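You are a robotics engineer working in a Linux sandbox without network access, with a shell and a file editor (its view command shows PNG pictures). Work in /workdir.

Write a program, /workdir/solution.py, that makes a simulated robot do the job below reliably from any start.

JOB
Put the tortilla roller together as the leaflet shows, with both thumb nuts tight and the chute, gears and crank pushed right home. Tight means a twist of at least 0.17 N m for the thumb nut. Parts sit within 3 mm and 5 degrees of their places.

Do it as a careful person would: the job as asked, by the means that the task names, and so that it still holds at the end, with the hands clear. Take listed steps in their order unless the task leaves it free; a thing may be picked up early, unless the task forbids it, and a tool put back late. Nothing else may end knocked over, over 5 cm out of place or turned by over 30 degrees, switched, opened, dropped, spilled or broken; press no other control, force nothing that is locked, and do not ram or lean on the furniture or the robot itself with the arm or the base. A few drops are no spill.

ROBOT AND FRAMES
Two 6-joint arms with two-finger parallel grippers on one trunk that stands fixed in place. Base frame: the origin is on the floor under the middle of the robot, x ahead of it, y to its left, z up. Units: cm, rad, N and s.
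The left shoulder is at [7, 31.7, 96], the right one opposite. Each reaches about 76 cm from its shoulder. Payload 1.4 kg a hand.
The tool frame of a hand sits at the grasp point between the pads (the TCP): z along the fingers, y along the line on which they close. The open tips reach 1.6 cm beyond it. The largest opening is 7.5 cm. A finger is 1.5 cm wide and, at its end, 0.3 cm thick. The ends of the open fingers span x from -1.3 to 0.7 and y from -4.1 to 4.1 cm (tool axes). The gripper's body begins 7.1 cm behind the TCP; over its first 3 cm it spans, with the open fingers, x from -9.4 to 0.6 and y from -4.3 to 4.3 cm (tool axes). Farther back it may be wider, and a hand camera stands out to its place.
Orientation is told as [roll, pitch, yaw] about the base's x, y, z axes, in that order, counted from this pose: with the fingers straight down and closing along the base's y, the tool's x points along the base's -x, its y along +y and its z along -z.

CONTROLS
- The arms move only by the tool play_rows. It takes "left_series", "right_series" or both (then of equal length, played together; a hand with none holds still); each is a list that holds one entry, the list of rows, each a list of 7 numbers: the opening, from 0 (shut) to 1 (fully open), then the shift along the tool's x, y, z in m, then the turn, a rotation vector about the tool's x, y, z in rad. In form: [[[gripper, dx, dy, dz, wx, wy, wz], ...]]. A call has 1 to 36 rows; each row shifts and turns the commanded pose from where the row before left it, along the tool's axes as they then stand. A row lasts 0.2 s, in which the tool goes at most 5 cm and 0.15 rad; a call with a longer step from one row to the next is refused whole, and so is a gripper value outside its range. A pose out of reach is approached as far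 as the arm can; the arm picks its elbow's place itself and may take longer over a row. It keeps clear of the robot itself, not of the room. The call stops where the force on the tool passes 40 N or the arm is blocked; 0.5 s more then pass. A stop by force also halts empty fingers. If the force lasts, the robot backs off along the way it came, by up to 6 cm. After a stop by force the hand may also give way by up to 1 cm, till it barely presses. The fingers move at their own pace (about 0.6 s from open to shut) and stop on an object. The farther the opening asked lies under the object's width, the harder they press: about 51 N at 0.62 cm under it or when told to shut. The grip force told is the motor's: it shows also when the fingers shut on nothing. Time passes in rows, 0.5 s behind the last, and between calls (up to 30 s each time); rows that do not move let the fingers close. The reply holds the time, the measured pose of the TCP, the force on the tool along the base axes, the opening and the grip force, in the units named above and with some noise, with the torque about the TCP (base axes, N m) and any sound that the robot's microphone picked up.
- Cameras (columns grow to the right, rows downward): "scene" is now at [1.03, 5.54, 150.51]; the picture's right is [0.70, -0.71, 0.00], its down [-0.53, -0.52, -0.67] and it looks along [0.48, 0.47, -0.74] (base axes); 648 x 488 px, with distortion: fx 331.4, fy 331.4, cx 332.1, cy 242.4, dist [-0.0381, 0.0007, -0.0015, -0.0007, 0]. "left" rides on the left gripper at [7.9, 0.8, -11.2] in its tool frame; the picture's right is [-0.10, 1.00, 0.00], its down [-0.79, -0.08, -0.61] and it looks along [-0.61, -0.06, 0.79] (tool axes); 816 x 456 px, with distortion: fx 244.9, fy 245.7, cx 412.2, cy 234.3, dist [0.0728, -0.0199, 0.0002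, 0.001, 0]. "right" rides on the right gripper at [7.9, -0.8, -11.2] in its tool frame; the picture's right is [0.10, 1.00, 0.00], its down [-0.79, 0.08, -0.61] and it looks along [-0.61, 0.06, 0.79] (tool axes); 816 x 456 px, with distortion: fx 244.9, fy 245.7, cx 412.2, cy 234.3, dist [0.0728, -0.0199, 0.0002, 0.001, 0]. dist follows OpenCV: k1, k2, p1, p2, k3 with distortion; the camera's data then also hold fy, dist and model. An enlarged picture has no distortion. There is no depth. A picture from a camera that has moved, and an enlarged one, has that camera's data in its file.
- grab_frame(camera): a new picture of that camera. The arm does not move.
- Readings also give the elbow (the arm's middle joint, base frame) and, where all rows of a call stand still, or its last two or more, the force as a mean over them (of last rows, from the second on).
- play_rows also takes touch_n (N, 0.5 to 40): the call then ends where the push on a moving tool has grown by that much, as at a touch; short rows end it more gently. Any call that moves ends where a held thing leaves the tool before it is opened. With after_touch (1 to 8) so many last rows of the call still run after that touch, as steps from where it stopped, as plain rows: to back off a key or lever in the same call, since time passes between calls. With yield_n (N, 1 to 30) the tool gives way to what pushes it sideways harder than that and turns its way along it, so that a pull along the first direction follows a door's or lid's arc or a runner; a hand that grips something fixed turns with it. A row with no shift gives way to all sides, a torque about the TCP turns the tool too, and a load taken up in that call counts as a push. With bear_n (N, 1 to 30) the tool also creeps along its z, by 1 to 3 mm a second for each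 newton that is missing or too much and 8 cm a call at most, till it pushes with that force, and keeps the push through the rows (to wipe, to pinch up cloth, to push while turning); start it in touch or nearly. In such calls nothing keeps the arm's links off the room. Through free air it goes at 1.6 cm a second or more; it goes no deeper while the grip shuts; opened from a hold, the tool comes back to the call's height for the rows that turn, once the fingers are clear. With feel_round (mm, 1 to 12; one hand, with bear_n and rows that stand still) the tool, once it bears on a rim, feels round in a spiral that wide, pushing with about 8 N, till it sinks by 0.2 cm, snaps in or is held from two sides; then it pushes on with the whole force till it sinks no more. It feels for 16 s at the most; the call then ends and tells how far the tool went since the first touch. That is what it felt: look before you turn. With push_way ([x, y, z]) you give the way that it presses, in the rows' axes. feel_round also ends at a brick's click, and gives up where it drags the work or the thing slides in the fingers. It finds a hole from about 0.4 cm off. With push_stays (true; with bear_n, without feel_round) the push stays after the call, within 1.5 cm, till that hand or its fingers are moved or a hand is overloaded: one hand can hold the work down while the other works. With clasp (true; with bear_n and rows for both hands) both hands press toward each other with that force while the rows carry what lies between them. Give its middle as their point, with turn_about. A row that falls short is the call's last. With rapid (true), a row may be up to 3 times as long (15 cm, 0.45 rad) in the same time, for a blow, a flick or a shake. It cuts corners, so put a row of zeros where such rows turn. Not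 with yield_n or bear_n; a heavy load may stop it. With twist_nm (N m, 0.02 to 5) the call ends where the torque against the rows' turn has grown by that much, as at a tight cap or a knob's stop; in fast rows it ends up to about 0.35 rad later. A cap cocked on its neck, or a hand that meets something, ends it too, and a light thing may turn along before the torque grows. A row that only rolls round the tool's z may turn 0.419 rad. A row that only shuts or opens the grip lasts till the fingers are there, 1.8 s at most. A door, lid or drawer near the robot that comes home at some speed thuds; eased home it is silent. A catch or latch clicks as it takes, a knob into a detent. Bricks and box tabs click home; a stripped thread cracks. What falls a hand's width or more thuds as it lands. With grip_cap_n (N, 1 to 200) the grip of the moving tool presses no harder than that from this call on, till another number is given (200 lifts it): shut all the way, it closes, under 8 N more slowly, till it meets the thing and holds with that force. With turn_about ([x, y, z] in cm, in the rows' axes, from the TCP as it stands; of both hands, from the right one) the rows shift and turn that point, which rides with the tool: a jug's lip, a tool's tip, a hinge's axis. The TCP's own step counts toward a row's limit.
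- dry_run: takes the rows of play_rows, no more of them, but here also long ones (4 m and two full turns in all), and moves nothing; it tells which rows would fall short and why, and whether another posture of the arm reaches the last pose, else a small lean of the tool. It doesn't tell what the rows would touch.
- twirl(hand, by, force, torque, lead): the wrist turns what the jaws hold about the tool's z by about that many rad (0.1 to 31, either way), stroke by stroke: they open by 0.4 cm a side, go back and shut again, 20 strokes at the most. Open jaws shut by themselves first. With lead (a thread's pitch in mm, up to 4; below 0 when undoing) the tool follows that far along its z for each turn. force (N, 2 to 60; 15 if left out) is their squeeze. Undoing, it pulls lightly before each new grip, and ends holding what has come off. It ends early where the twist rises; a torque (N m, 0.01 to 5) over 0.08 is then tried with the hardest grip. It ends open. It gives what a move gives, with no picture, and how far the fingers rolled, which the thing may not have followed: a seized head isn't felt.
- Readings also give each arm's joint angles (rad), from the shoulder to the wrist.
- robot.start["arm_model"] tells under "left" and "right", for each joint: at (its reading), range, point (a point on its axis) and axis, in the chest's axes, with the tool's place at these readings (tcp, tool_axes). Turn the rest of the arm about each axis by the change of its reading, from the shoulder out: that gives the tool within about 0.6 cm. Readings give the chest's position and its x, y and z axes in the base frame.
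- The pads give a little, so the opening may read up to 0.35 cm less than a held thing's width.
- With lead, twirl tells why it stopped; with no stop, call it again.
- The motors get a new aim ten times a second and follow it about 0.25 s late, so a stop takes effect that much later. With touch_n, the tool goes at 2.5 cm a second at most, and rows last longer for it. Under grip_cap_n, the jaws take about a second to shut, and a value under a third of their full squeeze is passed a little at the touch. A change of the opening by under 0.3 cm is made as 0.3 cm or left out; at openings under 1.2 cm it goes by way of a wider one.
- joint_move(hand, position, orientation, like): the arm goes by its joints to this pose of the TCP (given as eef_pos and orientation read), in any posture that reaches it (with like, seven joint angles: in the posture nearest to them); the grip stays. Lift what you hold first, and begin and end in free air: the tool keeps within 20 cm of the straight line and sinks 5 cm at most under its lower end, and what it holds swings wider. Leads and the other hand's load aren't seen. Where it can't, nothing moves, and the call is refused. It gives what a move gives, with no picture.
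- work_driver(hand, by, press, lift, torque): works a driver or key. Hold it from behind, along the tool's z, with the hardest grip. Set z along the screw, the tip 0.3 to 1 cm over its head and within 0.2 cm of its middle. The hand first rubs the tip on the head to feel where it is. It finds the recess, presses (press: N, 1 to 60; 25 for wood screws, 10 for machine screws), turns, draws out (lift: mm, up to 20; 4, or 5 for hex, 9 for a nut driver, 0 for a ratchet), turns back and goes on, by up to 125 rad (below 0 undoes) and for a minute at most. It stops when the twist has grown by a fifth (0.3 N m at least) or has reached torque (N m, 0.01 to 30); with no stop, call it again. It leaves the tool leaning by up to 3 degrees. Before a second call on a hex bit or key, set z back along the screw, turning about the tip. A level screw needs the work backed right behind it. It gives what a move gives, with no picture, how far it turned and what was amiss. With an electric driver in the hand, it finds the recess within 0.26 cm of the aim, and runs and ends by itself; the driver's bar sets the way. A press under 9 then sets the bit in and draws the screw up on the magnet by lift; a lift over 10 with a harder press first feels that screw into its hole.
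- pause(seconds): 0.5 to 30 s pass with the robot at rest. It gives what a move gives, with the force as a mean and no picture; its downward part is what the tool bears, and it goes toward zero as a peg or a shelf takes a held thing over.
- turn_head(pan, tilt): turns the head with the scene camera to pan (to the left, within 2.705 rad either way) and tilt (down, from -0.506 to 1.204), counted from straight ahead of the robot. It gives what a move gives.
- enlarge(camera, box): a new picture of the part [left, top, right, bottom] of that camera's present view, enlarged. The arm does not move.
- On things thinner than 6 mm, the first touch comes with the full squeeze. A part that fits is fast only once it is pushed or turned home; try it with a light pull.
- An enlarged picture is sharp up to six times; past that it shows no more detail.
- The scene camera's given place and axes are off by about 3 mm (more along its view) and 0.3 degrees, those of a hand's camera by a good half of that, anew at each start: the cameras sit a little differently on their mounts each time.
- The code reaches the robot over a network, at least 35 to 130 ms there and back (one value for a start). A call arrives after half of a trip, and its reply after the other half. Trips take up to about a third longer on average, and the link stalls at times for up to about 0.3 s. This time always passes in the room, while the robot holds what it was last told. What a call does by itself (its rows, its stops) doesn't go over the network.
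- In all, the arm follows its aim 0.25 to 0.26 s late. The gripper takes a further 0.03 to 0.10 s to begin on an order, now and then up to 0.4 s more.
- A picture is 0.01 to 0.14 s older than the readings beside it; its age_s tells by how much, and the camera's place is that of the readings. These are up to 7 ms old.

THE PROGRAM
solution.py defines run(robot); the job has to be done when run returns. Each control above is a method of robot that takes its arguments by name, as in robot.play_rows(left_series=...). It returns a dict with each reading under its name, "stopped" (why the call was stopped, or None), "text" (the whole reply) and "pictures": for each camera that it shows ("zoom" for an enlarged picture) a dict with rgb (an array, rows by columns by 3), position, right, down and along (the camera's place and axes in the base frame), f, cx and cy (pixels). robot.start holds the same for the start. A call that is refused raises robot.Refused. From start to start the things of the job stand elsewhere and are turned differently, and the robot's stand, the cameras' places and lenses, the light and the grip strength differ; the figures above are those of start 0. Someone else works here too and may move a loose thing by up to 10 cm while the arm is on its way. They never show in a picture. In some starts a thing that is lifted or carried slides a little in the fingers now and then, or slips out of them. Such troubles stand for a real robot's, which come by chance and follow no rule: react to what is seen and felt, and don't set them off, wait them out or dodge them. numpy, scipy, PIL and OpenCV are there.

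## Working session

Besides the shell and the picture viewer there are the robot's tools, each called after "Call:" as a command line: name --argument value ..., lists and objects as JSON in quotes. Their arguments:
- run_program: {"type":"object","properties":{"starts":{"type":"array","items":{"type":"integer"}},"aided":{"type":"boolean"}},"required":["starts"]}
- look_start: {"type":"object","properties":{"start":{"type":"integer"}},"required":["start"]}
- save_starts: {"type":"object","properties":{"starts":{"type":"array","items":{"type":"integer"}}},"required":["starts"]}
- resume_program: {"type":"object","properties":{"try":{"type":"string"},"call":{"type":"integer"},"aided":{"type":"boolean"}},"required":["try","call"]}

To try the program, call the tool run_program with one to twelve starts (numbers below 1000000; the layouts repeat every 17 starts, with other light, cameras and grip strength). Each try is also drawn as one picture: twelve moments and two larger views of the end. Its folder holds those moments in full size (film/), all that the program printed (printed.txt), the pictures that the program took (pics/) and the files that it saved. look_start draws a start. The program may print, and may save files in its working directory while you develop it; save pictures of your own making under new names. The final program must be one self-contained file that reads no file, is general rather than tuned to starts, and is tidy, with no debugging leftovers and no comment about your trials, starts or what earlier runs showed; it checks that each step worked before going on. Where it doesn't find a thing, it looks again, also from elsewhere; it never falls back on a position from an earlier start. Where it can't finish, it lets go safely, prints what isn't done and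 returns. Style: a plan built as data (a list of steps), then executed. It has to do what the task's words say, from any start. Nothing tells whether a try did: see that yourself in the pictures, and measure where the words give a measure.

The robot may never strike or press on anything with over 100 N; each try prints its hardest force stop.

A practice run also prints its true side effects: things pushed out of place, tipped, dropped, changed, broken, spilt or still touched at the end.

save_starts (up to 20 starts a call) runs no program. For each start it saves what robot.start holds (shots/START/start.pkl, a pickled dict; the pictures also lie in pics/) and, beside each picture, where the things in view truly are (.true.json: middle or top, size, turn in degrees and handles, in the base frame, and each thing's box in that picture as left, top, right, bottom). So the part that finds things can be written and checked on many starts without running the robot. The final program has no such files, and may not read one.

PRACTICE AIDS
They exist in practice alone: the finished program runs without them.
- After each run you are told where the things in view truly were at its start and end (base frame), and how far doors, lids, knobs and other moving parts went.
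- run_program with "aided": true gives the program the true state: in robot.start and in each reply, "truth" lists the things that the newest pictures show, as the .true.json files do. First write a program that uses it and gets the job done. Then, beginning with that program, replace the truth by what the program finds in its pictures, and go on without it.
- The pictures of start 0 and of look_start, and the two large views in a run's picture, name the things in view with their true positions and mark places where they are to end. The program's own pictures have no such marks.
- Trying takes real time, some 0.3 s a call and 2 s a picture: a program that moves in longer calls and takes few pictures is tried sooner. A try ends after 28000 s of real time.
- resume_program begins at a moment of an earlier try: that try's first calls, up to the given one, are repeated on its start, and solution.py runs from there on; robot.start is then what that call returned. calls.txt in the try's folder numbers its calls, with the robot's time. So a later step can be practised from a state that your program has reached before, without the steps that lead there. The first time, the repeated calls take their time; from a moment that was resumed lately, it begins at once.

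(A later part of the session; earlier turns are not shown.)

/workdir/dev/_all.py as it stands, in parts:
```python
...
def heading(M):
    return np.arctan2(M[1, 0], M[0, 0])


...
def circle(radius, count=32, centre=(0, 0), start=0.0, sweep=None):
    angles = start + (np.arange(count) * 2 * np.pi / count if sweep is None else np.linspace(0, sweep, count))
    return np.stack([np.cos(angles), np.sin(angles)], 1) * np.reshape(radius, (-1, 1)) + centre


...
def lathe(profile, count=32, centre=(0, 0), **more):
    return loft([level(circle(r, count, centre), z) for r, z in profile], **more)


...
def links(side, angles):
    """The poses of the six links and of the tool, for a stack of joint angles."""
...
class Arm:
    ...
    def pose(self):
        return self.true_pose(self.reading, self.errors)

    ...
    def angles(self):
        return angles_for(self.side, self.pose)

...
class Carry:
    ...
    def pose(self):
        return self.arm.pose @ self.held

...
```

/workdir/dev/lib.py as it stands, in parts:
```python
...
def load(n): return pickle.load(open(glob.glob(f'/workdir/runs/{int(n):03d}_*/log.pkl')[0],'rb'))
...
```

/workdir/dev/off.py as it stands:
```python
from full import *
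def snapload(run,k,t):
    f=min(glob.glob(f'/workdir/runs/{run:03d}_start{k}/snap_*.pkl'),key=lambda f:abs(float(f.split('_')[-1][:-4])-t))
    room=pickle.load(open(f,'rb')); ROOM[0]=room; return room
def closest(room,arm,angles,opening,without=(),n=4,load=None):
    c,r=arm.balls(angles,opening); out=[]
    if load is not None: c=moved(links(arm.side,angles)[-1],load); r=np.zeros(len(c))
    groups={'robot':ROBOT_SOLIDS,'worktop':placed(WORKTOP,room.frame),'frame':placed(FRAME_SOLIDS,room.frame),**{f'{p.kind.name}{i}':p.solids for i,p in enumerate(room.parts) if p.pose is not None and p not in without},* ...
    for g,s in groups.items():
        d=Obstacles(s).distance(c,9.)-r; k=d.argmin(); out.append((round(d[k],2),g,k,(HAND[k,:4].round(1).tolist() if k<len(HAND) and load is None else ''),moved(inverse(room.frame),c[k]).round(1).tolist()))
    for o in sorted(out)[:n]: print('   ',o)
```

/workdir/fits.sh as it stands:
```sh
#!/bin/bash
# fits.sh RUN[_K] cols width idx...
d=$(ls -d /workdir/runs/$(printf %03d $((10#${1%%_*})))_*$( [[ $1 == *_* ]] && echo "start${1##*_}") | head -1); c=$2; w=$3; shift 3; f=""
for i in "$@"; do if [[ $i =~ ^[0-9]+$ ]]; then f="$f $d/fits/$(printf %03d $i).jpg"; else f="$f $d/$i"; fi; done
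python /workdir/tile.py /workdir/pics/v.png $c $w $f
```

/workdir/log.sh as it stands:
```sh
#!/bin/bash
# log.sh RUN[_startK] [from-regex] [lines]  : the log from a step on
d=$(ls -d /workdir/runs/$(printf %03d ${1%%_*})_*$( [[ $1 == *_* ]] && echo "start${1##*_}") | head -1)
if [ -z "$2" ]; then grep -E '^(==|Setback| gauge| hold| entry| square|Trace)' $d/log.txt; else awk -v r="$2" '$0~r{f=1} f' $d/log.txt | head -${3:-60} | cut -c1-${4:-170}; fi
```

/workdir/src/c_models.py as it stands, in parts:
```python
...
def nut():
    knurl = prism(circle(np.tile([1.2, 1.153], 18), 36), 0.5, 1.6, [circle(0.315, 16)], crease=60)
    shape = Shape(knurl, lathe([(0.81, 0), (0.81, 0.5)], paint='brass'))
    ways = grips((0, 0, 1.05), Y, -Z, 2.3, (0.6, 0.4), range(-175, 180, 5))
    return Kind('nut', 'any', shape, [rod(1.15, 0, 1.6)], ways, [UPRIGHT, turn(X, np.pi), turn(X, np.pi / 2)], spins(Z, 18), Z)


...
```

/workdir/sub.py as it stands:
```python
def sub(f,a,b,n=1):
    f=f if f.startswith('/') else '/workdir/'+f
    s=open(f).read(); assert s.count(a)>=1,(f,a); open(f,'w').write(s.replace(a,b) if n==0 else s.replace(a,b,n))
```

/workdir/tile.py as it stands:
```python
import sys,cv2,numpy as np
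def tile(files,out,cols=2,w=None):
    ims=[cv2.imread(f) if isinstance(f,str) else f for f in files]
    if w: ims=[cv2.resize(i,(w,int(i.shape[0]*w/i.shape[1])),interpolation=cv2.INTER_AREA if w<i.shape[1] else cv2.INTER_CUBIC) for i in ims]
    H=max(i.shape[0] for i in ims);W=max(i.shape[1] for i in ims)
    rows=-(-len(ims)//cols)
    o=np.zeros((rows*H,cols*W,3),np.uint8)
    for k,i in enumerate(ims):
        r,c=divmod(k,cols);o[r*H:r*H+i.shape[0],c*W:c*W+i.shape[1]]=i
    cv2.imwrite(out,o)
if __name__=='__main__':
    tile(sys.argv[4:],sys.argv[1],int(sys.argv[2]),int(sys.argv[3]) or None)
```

View /workdir/pics/v.png

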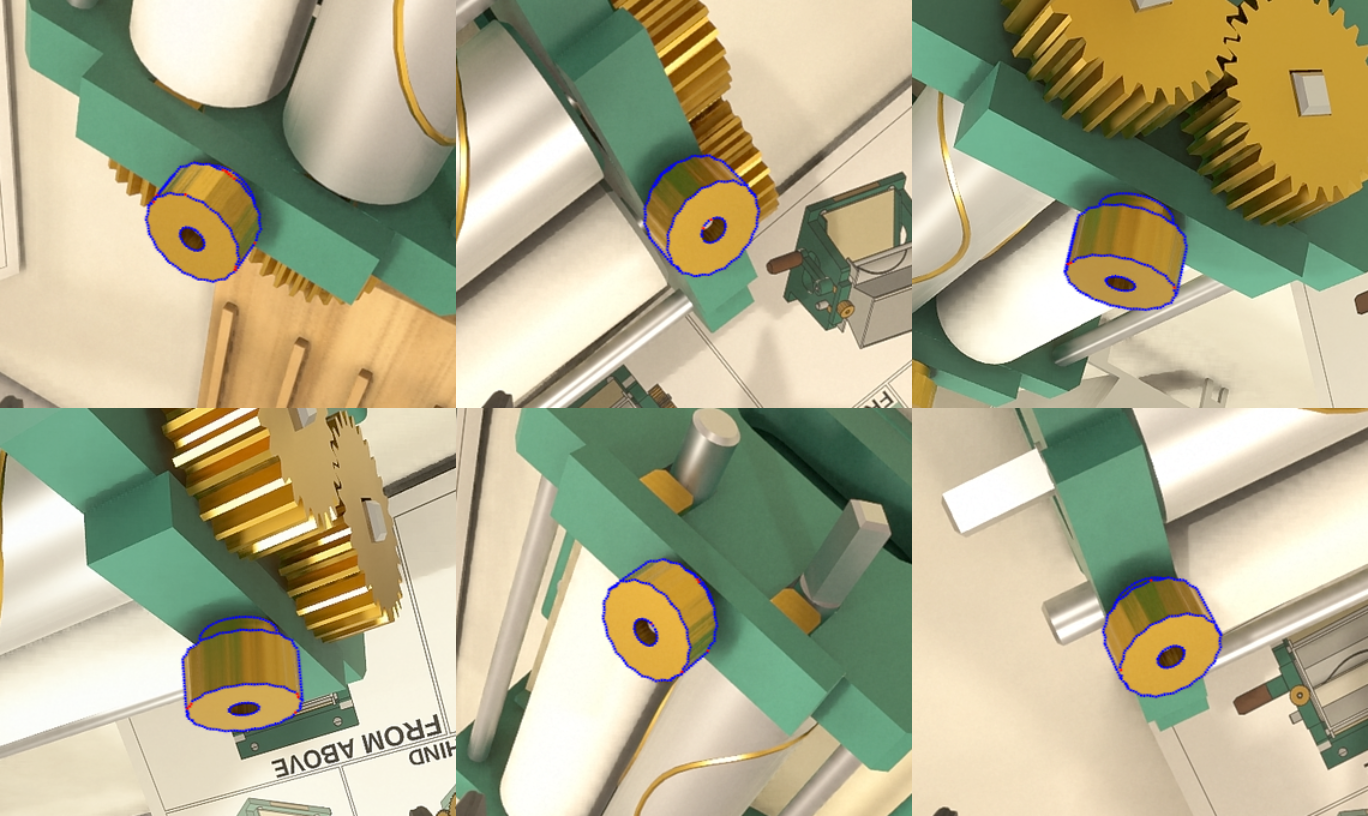

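```bash
cd /workdir; python - <<'E'
from sub import sub
sub('src/c_models.py',"np.tile([1.2, 1.153], 18), 36), 0.5, 1.6, [circle(0.315, 16)]","np.tile([1.228, 1.189], 18), 36), 0.48, 1.6, [circle(0.322, 16)]")
sub('src/c_models.py',"lathe([(0.81, 0), (0.81, 0.5)], paint='brass')","lathe([(0.83, 0), (0.83, 0.48)], paint='brass')")
E
cd dev; cat > t21.py <<'E'
from off import *
import pickle
F=pickle.load(open('frames.pkl','rb'))
for k in range(17): print(k,F[k][:2,3].round(0),round(heading(F[k])/DEG),end=' | ')
print()
for run,k,t in((42,0,240),(42,12,101)):
    room=snapload(run,k,t)
    for a in room.arms:
        print(k,a.name,'now',a.angles.round(2),a.pose[:3,3].round(0),'home',a.home.round(2),links(a.side,a.home)[-1][:3,3].round(0),a in room.hands)
        closest(room,a,a.angles,a.opening,n=2); closest(room,a,a.home,a.opening,n=2)
for p in PARKS[16:20]: print(p,links(1,p)[-1][:3,3].round(1),links(1,p)[2][:3,3].round(1))
E
python t21.py; grep -v 'fit#\|NOTE' ../runs/042_start12/log.txt | sed -n '5,22p' | cut -c1-200
```

```text
0 [43. 41.] -45 | 1 [55.  8.] -90 | 2 [54.  8.] -91 | 3 [55. -2.] -90 | 4 [55.  8.] -90 | 5 [55.  8.] -90 | 6 [54.  3.] -92 | 7 [55.  4.] -90 | 8 [54.  8.] -90 | 9 [54.  8.] -90 | 10 [54.  9.] -90 | 11 [54.  8.] -90 | 12 [60. 18.] -90 | 13 [54. -3.] -91 | 14 [55.  9.] -90 | 15 [55.  8.] -90 | 16 [55.  8.] -90 | 
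0 left now [-0.3   0.23  1.29  1.12  0.   -0.  ] [ 44.  18. 106.] home [-0.3   0.24  1.26  1.14  0.    0.  ] [ 44.  18. 106.] True
    (np.float64(3.5), 'bar7', np.int64(110), '', [-11.8, -30.0, 47.7])
    (np.float64(3.5), 'bar8', np.int64(110), '', [-11.8, -30.0, 47.7])
    (np.float64(3.5), 'bar7', np.int64(110), '', [-11.4, -29.9, 47.6])
    (np.float64(3.5), 'bar8', np.int64(110), '', [-11.4, -29.9, 47.6])
0 right now [1.1  1.13 1.01 0.13 0.22 0.21] [38. 27. 81.] home [ 0.   -0.4   1.95  1.42  0.    0.  ] [ 22. -30. 102.] True
    (np.float64(1.73), 'chute2', np.int64(2), [0.5, -0.2, 1.4, 0.1], [7.1, -12.7, 5.3])
    (np.float64(3.5), 'bar7', np.int64(110), '', [15.6, -51.8, 33.4])
    (np.float64(3.5), 'bar7', np.int64(110), '', [17.4, -82.3, 46.3])
    (np.float64(3.5), 'bar8', np.int64(110), '', [17.4, -82.3, 46.3])
12 left now [-0.69  1.09  1.03  0.33 -0.09 -0.11] [54. -8. 79.] home [ 0.9 -0.1  1.7  1.4  0.   0. ] [ 20.  48. 103.] True
    (np.float64(-0.04), 'chute2', np.int64(0), [-0.5, -0.2, 1.4, 0.1], [27.4, -4.7, 4.4])
    (np.float64(2.0), 'hopper3', np.int64(36), [-3.3, -0.7, -2.0, 0.5], [27.9, -5.0, 8.8])
    (np.float64(3.5), 'bar7', np.int64(110), '', [-11.2, -54.2, 48.3])
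    (np.float64(3.5), 'bar8', np.int64(110), '', [-11.2, -54.2, 48.3])
12 right now [ 0.01 -0.41  1.95  1.42  0.01  0.01] [ 22. -30. 102.] home [ 0.   -0.4   1.95  1.42  0.    0.  ] [ 22. -30. 102.] True
    (np.float64(3.5), 'bar7', np.int64(110), '', [48.4, -62.4, 46.2])
    (np.float64(3.5), 'bar8', np.int64(110), '', [48.4, -62.4, 46.2])
    (np.float64(3.5), 'bar7', np.int64(110), '', [48.3, -62.1, 46.3])
    (np.float64(3.5), 'bar8', np.int64(110), '', [48.3, -62.1, 46.3])
[ 0.   -0.66  2.    1.4   0.    0.  ] [ 19.6  30.  104.4] [ -8.2  30.  116.9]
[ 0.   -0.4   1.95  1.42  0.    0.  ] [ 21.8  30.  102.4] [ -2.3  30.  120.3]
[ 0.  -0.1  1.7  1.4  0.   0. ] [ 29.   30.  103.1] [  5.4  30.  122.3]
[0.   0.24 1.26 1.14 0.   0.  ] [ 45.9  30.  106.2] [ 14.3  30.  121.6]
   ends 0.13
   ends 0.57
== learn where the hands truly are (call 12, t=6, real 69)
== clear the way for the chute (call 31, t=59, real 122)
== set the chute on the base (call 31, t=59, real 122)
 hold chute right cost=31.0 w=0.3 p=[25.7  5.1  4. ] z=[ 0.02  0.77 -0.64] y=[-1.    0.02 -0.  ]
 hold chute right cost=31.2 w=0.3 p=[25.6  5.4  3.8] z=[ 0.    0.77 -0.64] y=[-1.    0.01  0.01]
  grip 0.24
 entry final=False cost=0.7 p=[26.9 -5.1  4. ] z=[ 0.39  0.65 -0.64] y=[-0.86  0.52 -0.  ]
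  led [21.01 -1.86  0.27] [  0.3  -0.1 149.9] f=[-0.4 -0.7 -0.4]
  let go [21.01 -1.86  0.27] [  0.3  -0.1 149.9]
 hold chute left cost=11.6 w=0.3 p=[26.8 -5.1  4.1] z=[ 0.32  0.56 -0.77] y=[-0.87  0.5   0.  ]
 hold chute left cost=11.9 w=0.3 p=[26.5 -5.3  4.1] z=[ 0.34  0.56 -0.76] y=[-0.86  0.52 -0.  ]
  grip 0.24
 entry final=False cost=0.7 p=[  9.4 -26.5   4.1] z=[ 0.65  0.01 -0.76] y=[-0.01  1.    0.01]
Setback at "set the chute on the base": the left arm finds no free way.
== set the chute on the base AFTER SETBACK (call 56, t=101, real 188)
 entry final=False cost=0.7 p=[  9.4 -26.5   4.1] z=[ 0.65  0.01 -0.76] y=[-0.01  1.    0.01]
```

```bash
cd /workdir; ./log.sh 42_13 'put a bearing bar on the right wall' 400 150 | grep -v 'NOTE\|frame m=' | awk '/fit#/ && /n=1[0-9][0-9] /{next} {print}' | head -64; ./log.sh 42_3 'put a gear on the plain roller' 200 150 | grep -B8 -m1 Setback
```

```text
== put a bearing bar on the right wall (call 217, t=337, real 521)
 hold bar left cost=11.3 w=2.0 p=[12.1 -6.5  2.2] z=[ 0.01  0.78 -0.63] y=[-0.98  0.13  0.15]
   fit#152 bar m=0.89 w=0.88 n=330 d=[ 0.01 -0.06  0.04] [ 0.1 -0.2 -0.3] 0.1s
 hold bar left cost=11.4 w=2.0 p=[12.2 -6.5  2.2] z=[ 0.03  0.77 -0.63] y=[-0.98  0.15  0.13]
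   fit#153 bar m=0.89 w=0.88 n=371 d=[-0.19 -0.18  0.01] [ 0.1 -0.  -0.1] 0.1s
  grip 1.75
  let go [14.65 -6.61  0.01] [-0.2 -0.  -9.4]
 hold bar right cost=3.4 w=1.8 p=[14.2 -7.1  2.6] z=[ 0.08  0.49 -0.87] y=[-0.99  0.15 -0.01]
   fit#156 bar m=0.88 w=0.85 n=306 d=[ 0.01 -0.02 -0.  ] [ 0.  -0.2 -0.1] 0.1s
 hold bar right cost=3.5 w=1.8 p=[14.2 -7.1  2.6] z=[ 0.08  0.5  -0.86] y=[-0.99  0.15 -0.01]
   fit#157 bar m=0.87 w=0.78 n=368 d=[-0.02  0.05 -0.05] [ 0.1 -0.1  0.1] 0.1s
  grip 1.71
   fit#158 bar m=0.72 w=0.61 n=299 d=[-0.02  0.    0.05] [ 0.3 -0.2 -0.2] 0.1s
 entry final=False cost=0.7 p=[ -8.7 -17.6   2.6] z=[-0.25  0.43 -0.87] y=[-0.86 -0.5  -0.01]
   fit#159 bar m=0.77 w=0.67 n=297 d=[-0. -0. -0.] [-0.2 -0.   0. ] 0.1s
  led [ -9.1  -17.     0.05] [  -0.2   -0.1 -149.9] f=[-0.9 -0.9  0.9]
  let go [ -9.1  -17.     0.05] [  -0.2   -0.1 -149.9]
 hold bar right cost=1.9 w=1.8 p=[ -8.7 -17.6   2.6] z=[-0.25  0.43 -0.87] y=[-0.87 -0.5   0.  ]
   fit#161 bar m=0.90 w=0.87 n=372 d=[-0.02  0.13 -0.03] [ 0.4 -0.1  0.5] 0.1s
 hold bar right cost=2.1 w=1.8 p=[ -8.8 -17.6   2.6] z=[-0.26  0.43 -0.86] y=[-0.86 -0.51  0.01]
   fit#162 bar m=0.81 w=0.65 n=323 d=[-0.04 -0.04 -0.1 ] [-0.2 -0.   0. ] 0.1s
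  grip 1.71
   call260 right {} p=[37.1, 6.5, 77.85] f=[0.4, 0.7, -0.7] tq=[0.0, -0.02, -0.02] o=0.0 g=39.0 stopped in row 5 (right hand): the held thing left the
Setback at "put a bearing bar on the right wall": the bar has slipped.
== put a bearing bar on the right wall AFTER SETBACK (call 260, t=413, real 611)
  let go [ -9.   -17.02   1.25] [  -0.1    0.6 -149.3]
 hold bar right cost=4.6 w=1.8 p=[ -8.7 -17.5   2.7] z=[-0.17  0.3  -0.94] y=[-0.86 -0.51 -0.01]
   fit#165 bar m=0.88 w=0.83 n=321 d=[-0.06  0.   -0.03] [ 0.2 -0.2 -0.1] 0.1s
 hold bar right cost=4.6 w=1.8 p=[ -8.7 -17.6   2.7] z=[-0.17  0.3  -0.94] y=[-0.86 -0.51 -0.01]
   fit#166 bar m=0.85 w=0.72 n=391 d=[-0.15  0.13 -0.01] [0.4 0.1 0.3] 0.1s
  grip 1.71
   fit#167 bar m=0.81 w=0.78 n=292 d=[-0.01  0.   -0.  ] [0.  0.2 0.2] 0.1s
 entry final=True cost=0.0 p=[ 7.8 -0.5 12.9] z=[ 0.    0.34 -0.94] y=[-1.  0. -0.]
  at [ 8.03  0.14 14.05] [ -0.7  -0.1 179. ] True
  at [ 7.55 -0.1  13.5 ] [  -0.2   -0.5 -179.6] True
  at [ 7.7   0.14 13.94] [  -0.1    0.  -179.8] True
   fit#175 bar m=0.86 w=0.84 n=214 d=[-0.01 -0.01 -0.01] [ 0.1  0.1 -0.2] 0.0s
  at [ 7.78 -0.02 12.96] [ -0.2   0.1 179.8] True
  at [ 7.79 -0.02 11.74] [ -0.2   0.1 179.8] True
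  led [ 7.81  0.02 10.34] [ -0.1  -0.1 179.8] f=[-3.2 -2.   1.9]
  at [ 7.78  0.02 10.37] [  0.2  -0.  180. ] True
  let go [ 7.78  0.02 10.37] [  0.2  -0.  180. ]
   fit#181 bar m=0.67 w=0.64 n=233 d=[ 0.02 -0.01 -0.11] [-0.7  0.1 -0.1] 0.0s
   fit#182 bar m=0.67 w=0.65 n=234 d=[ 0.03 -0.02  0.05] [-0.7  0.1 -0.1] 0.0s
   fit#183 bar m=0.67 w=0.64 n=233 d=[ 0.   -0.01 -0.37] [-0.7  0.1 -0.1] 0.0s
   fit#184 bar m=0.52 w=0.47 n=249 d=[0.02 0.19 0.28] [ 0.  -1.   0.4] 0.0s
   fit#185 bar m=0.52 w=0.48 n=253 d=[-0.01  0.2  -0.14] [ 0.  -0.9  0.4] 0.0s
 gauge right wall 0.05
== start a thumb nut on the left stud (call 297, t=466, real 672)
 hold nut left cost=1.2 w=2.3 p=[  2.  -19.3   1.9] z=[ 0.57  0.01 -0.82] y=[-0.01  1.    0.  ]
   fit#187 nut m=0.88 w=0.86 n=360 d=[0.   0.29 0.17] [-0.2 -0.  -6.7] 0.1s
   fit#188 nut m=0.87 w=0.86 n=361 d=[0.   0.29 0.17] [-0.2  0.  -0.1] 0.0s
   fit#189 nut m=0.88 w=0.87 n=384 d=[0.   0.3  0.18] [-0.2  0.   6.4] 0.0s
 hold nut left cost=2.6 w=2.3 p=[  1.7 -19.2   2.1] z=[ 0.57 -0.06 -0.82] y=[ 0.11  0.99 -0.  ]
   fit#190 nut m=0.87 w=0.85 n=389 d=[-0.15 -0.11 -0.03] [-0.1  0.3 -0.1] 0.1s
   fit#191 nut m=0.87 w=0.85 n=387 d=[-0.15 -0.11 -0.03] [-0.1  0.3  6.3] 0.0s
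   fit#192 nut m=0.87 w=0.85 n=388 d=[-0.15 -0.11 -0.03] [-0.2  0.2 -6.6] 0.0s
  grip 2.27
   fit#193 nut m=0.80 w=0.67 n=360 d=[ 0.01 -0.02 -0.08] [ 0.1 -0.1  0.3] 0.1s
 entry final=True cost=0.0 p=[-7.9 -0.7 14.9] z=[ 0.1   0.57 -0.82] y=[-0.98  0.18 -0.  ]
  at [-7.94 -0.2  15.02] [ 0.   0.9 80.5] True
  at [-7.9  -0.07 14.68] [-0.1  0.6 80.3] True
  at [-7.85 -0.02 13.78] [-0.1  0.2 80. ] True
  at [-7.69  0.33 13.73] [ 0.5 -1.  79.9] True
   fit#307 gear m=0.81 w=0.78 n=81 d=[ 0.02  0.02 -0.01] [-0.   0.2 -0.1] 0.1s
  at [-10.98   2.17   9.43] [   0.1  105.9 -145.5] True
  led [-9.52  2.13  9.43] [  -0.9  105.7 -145.6] f=[-0.4  1.2 -2.1]
   fit#308 frame m=0.72 w=0.47 n=341 d=[-0.02 -0.15 -0.04] [0.1 0.1 0. ] 0.1s
   fit#309 gear m=0.00 w=0.00 n=0 d=[0. 0. 0.] [0. 0. 0.] 0.0s
   fit#310 gear m=0.00 w=0.00 n=0 d=[0. 0. 0.] [0. 0. 0.] 0.0s
   fit#311 gear m=0.00 w=0.00 n=0 d=[0. 0. 0.] [0. 0. 0.] 0.0s
   fit#312 gear m=0.00 w=0.00 n=0 d=[0. 0. 0.] [0. 0. 0.] 0.0s
Setback at "put a gear on the plain roller": the gear has slipped.
```

```bash
cd /workdir; ./log.sh 42_13 'start a thumb nut on the left' 400 150 | grep -v 'NOTE\|fit#' | sed -n '6,36p' | awk '{printf "%s%s", $0, (NR%2?"":"\n")}' | sed 's/True//g; s/  */ /g'; ./log.sh 42_13 'start a thumb nut on the left' 400 150 | grep 'fit#19[3-9]\|fit#20[0-9]'|head -8; ./fits.sh 42_13 2 700 193 194 200 201
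```

```text
 at [-7.94 -0.2 15.02] [ 0. 0.9 80.5] at [-7.9 -0.07 14.68] [-0.1 0.6 80.3] 
 at [-7.85 -0.02 13.78] [-0.1 0.2 80. ] at [-7.69 0.33 13.73] [ 0.5 -1. 79.9] 
 at [-7.81 -0.21 13.74] [-0.2 0.2 80. ] at [-7.68 0.08 13.72] [ 0.4 -1.1 80. ] 
 at [-7.79 0.21 13.74] [-0.2 0.2 80.3] at [-7.61 0.6 13.25] [ 0.5 -1. 80.3] 
 at [-7.92 -0.16 13.89] [-0.2 0.5 80.1] at [-7.71 0.42 13.73] [ 0.6 -1.7 79.7] 
 at [-7.62 -0.09 13.73] [-0.2 -0. 80.2] at [-7.52 0.18 13.71] [ 0.7 -0.8 80.3] 
 at [-7.95 -0.43 13.65] [-0.2 0.6 80.1] at [-8. -0.43 13.13] [ 0. 0.3 79.9] 
 at [-7.89 -0.07 13.95] [-0.5 0.8 80.2] at [-7.72 0.37 13.74] [ 1. -1. 80.1] 
 at [-7.73 -0.04 13.73] [-0.4 0. 80.3] at [-7.54 0.38 13.73] [ 0.4 -1.3 80. ] 
 at [-7.94 -0.01 13.75] [-0.2 0.9 80.2] at [-7.76 0.63 13.47] [ 1.1 -1.8 79.9] 
 at [-7.54 -0.16 13.74] [-0.5 0.5 80. ] at [-7.42 0.46 13.73] [ 0.4 -1.1 79.9] 
 at [-8.17 -0.27 13.89] [-0.1 0.4 80.1] at [-7.88 0.23 13.74] [ 0.8 -1. 80.2] 
 at [-7.56 -0.34 13.74] [-0.3 0.1 79.8] at [-7.49 0.18 13.74] [ 0.5 -1.4 80. ] 
 at [-7.87 0.28 13.75] [-0.2 0.6 80.3] at [-7.64 0.63 13.24] [ 0.7 -1.1 80.1] 
 entry final= cost=0.0 p=[-7.9 -0.7 14.9] z=[ 0.1 0.57 -0.82] y=[-0.98 0.18 -0. ] at [-7.76 -0.14 14.65] [-0.2 0.4 79.9] 
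 at [-7.79 -0.03 13.84] [-0.2 0.1 80.2]    fit#193 nut m=0.80 w=0.67 n=360 d=[ 0.01 -0.02 -0.08] [ 0.1 -0.1  0.3] 0.1s
   fit#194 frame m=0.68 w=0.58 n=472 d=[ 0.22 -0.19 -0.17] [-0.6 -0.6 -0.5] 0.1s
   fit#195 nut m=0.85 w=0.78 n=144 d=[ 0.01  0.01 -0.  ] [ 0.   0.1 -0.1] 0.0s
   fit#196 frame m=0.67 w=0.56 n=474 d=[-0.04 -0.08 -0.01] [-0.2 -0.2 -0.3] 0.1s
   fit#197 nut m=0.84 w=0.78 n=147 d=[ 0.01  0.01 -0.  ] [ 0. -0.  0.] 0.0s
   fit#198 frame m=0.67 w=0.56 n=480 d=[ 0.08 -0.04 -0.03] [-0.2 -0.3 -0.1] 0.1s
   fit#199 nut m=0.84 w=0.78 n=139 d=[0.01 0.01 0.  ] [-0.1 -0.1 -0.1] 0.1s
   fit#200 frame m=0.67 w=0.57 n=487 d=[ 0.   -0.03 -0.14] [-0.1 -0.  -0.1] 0.1s
```

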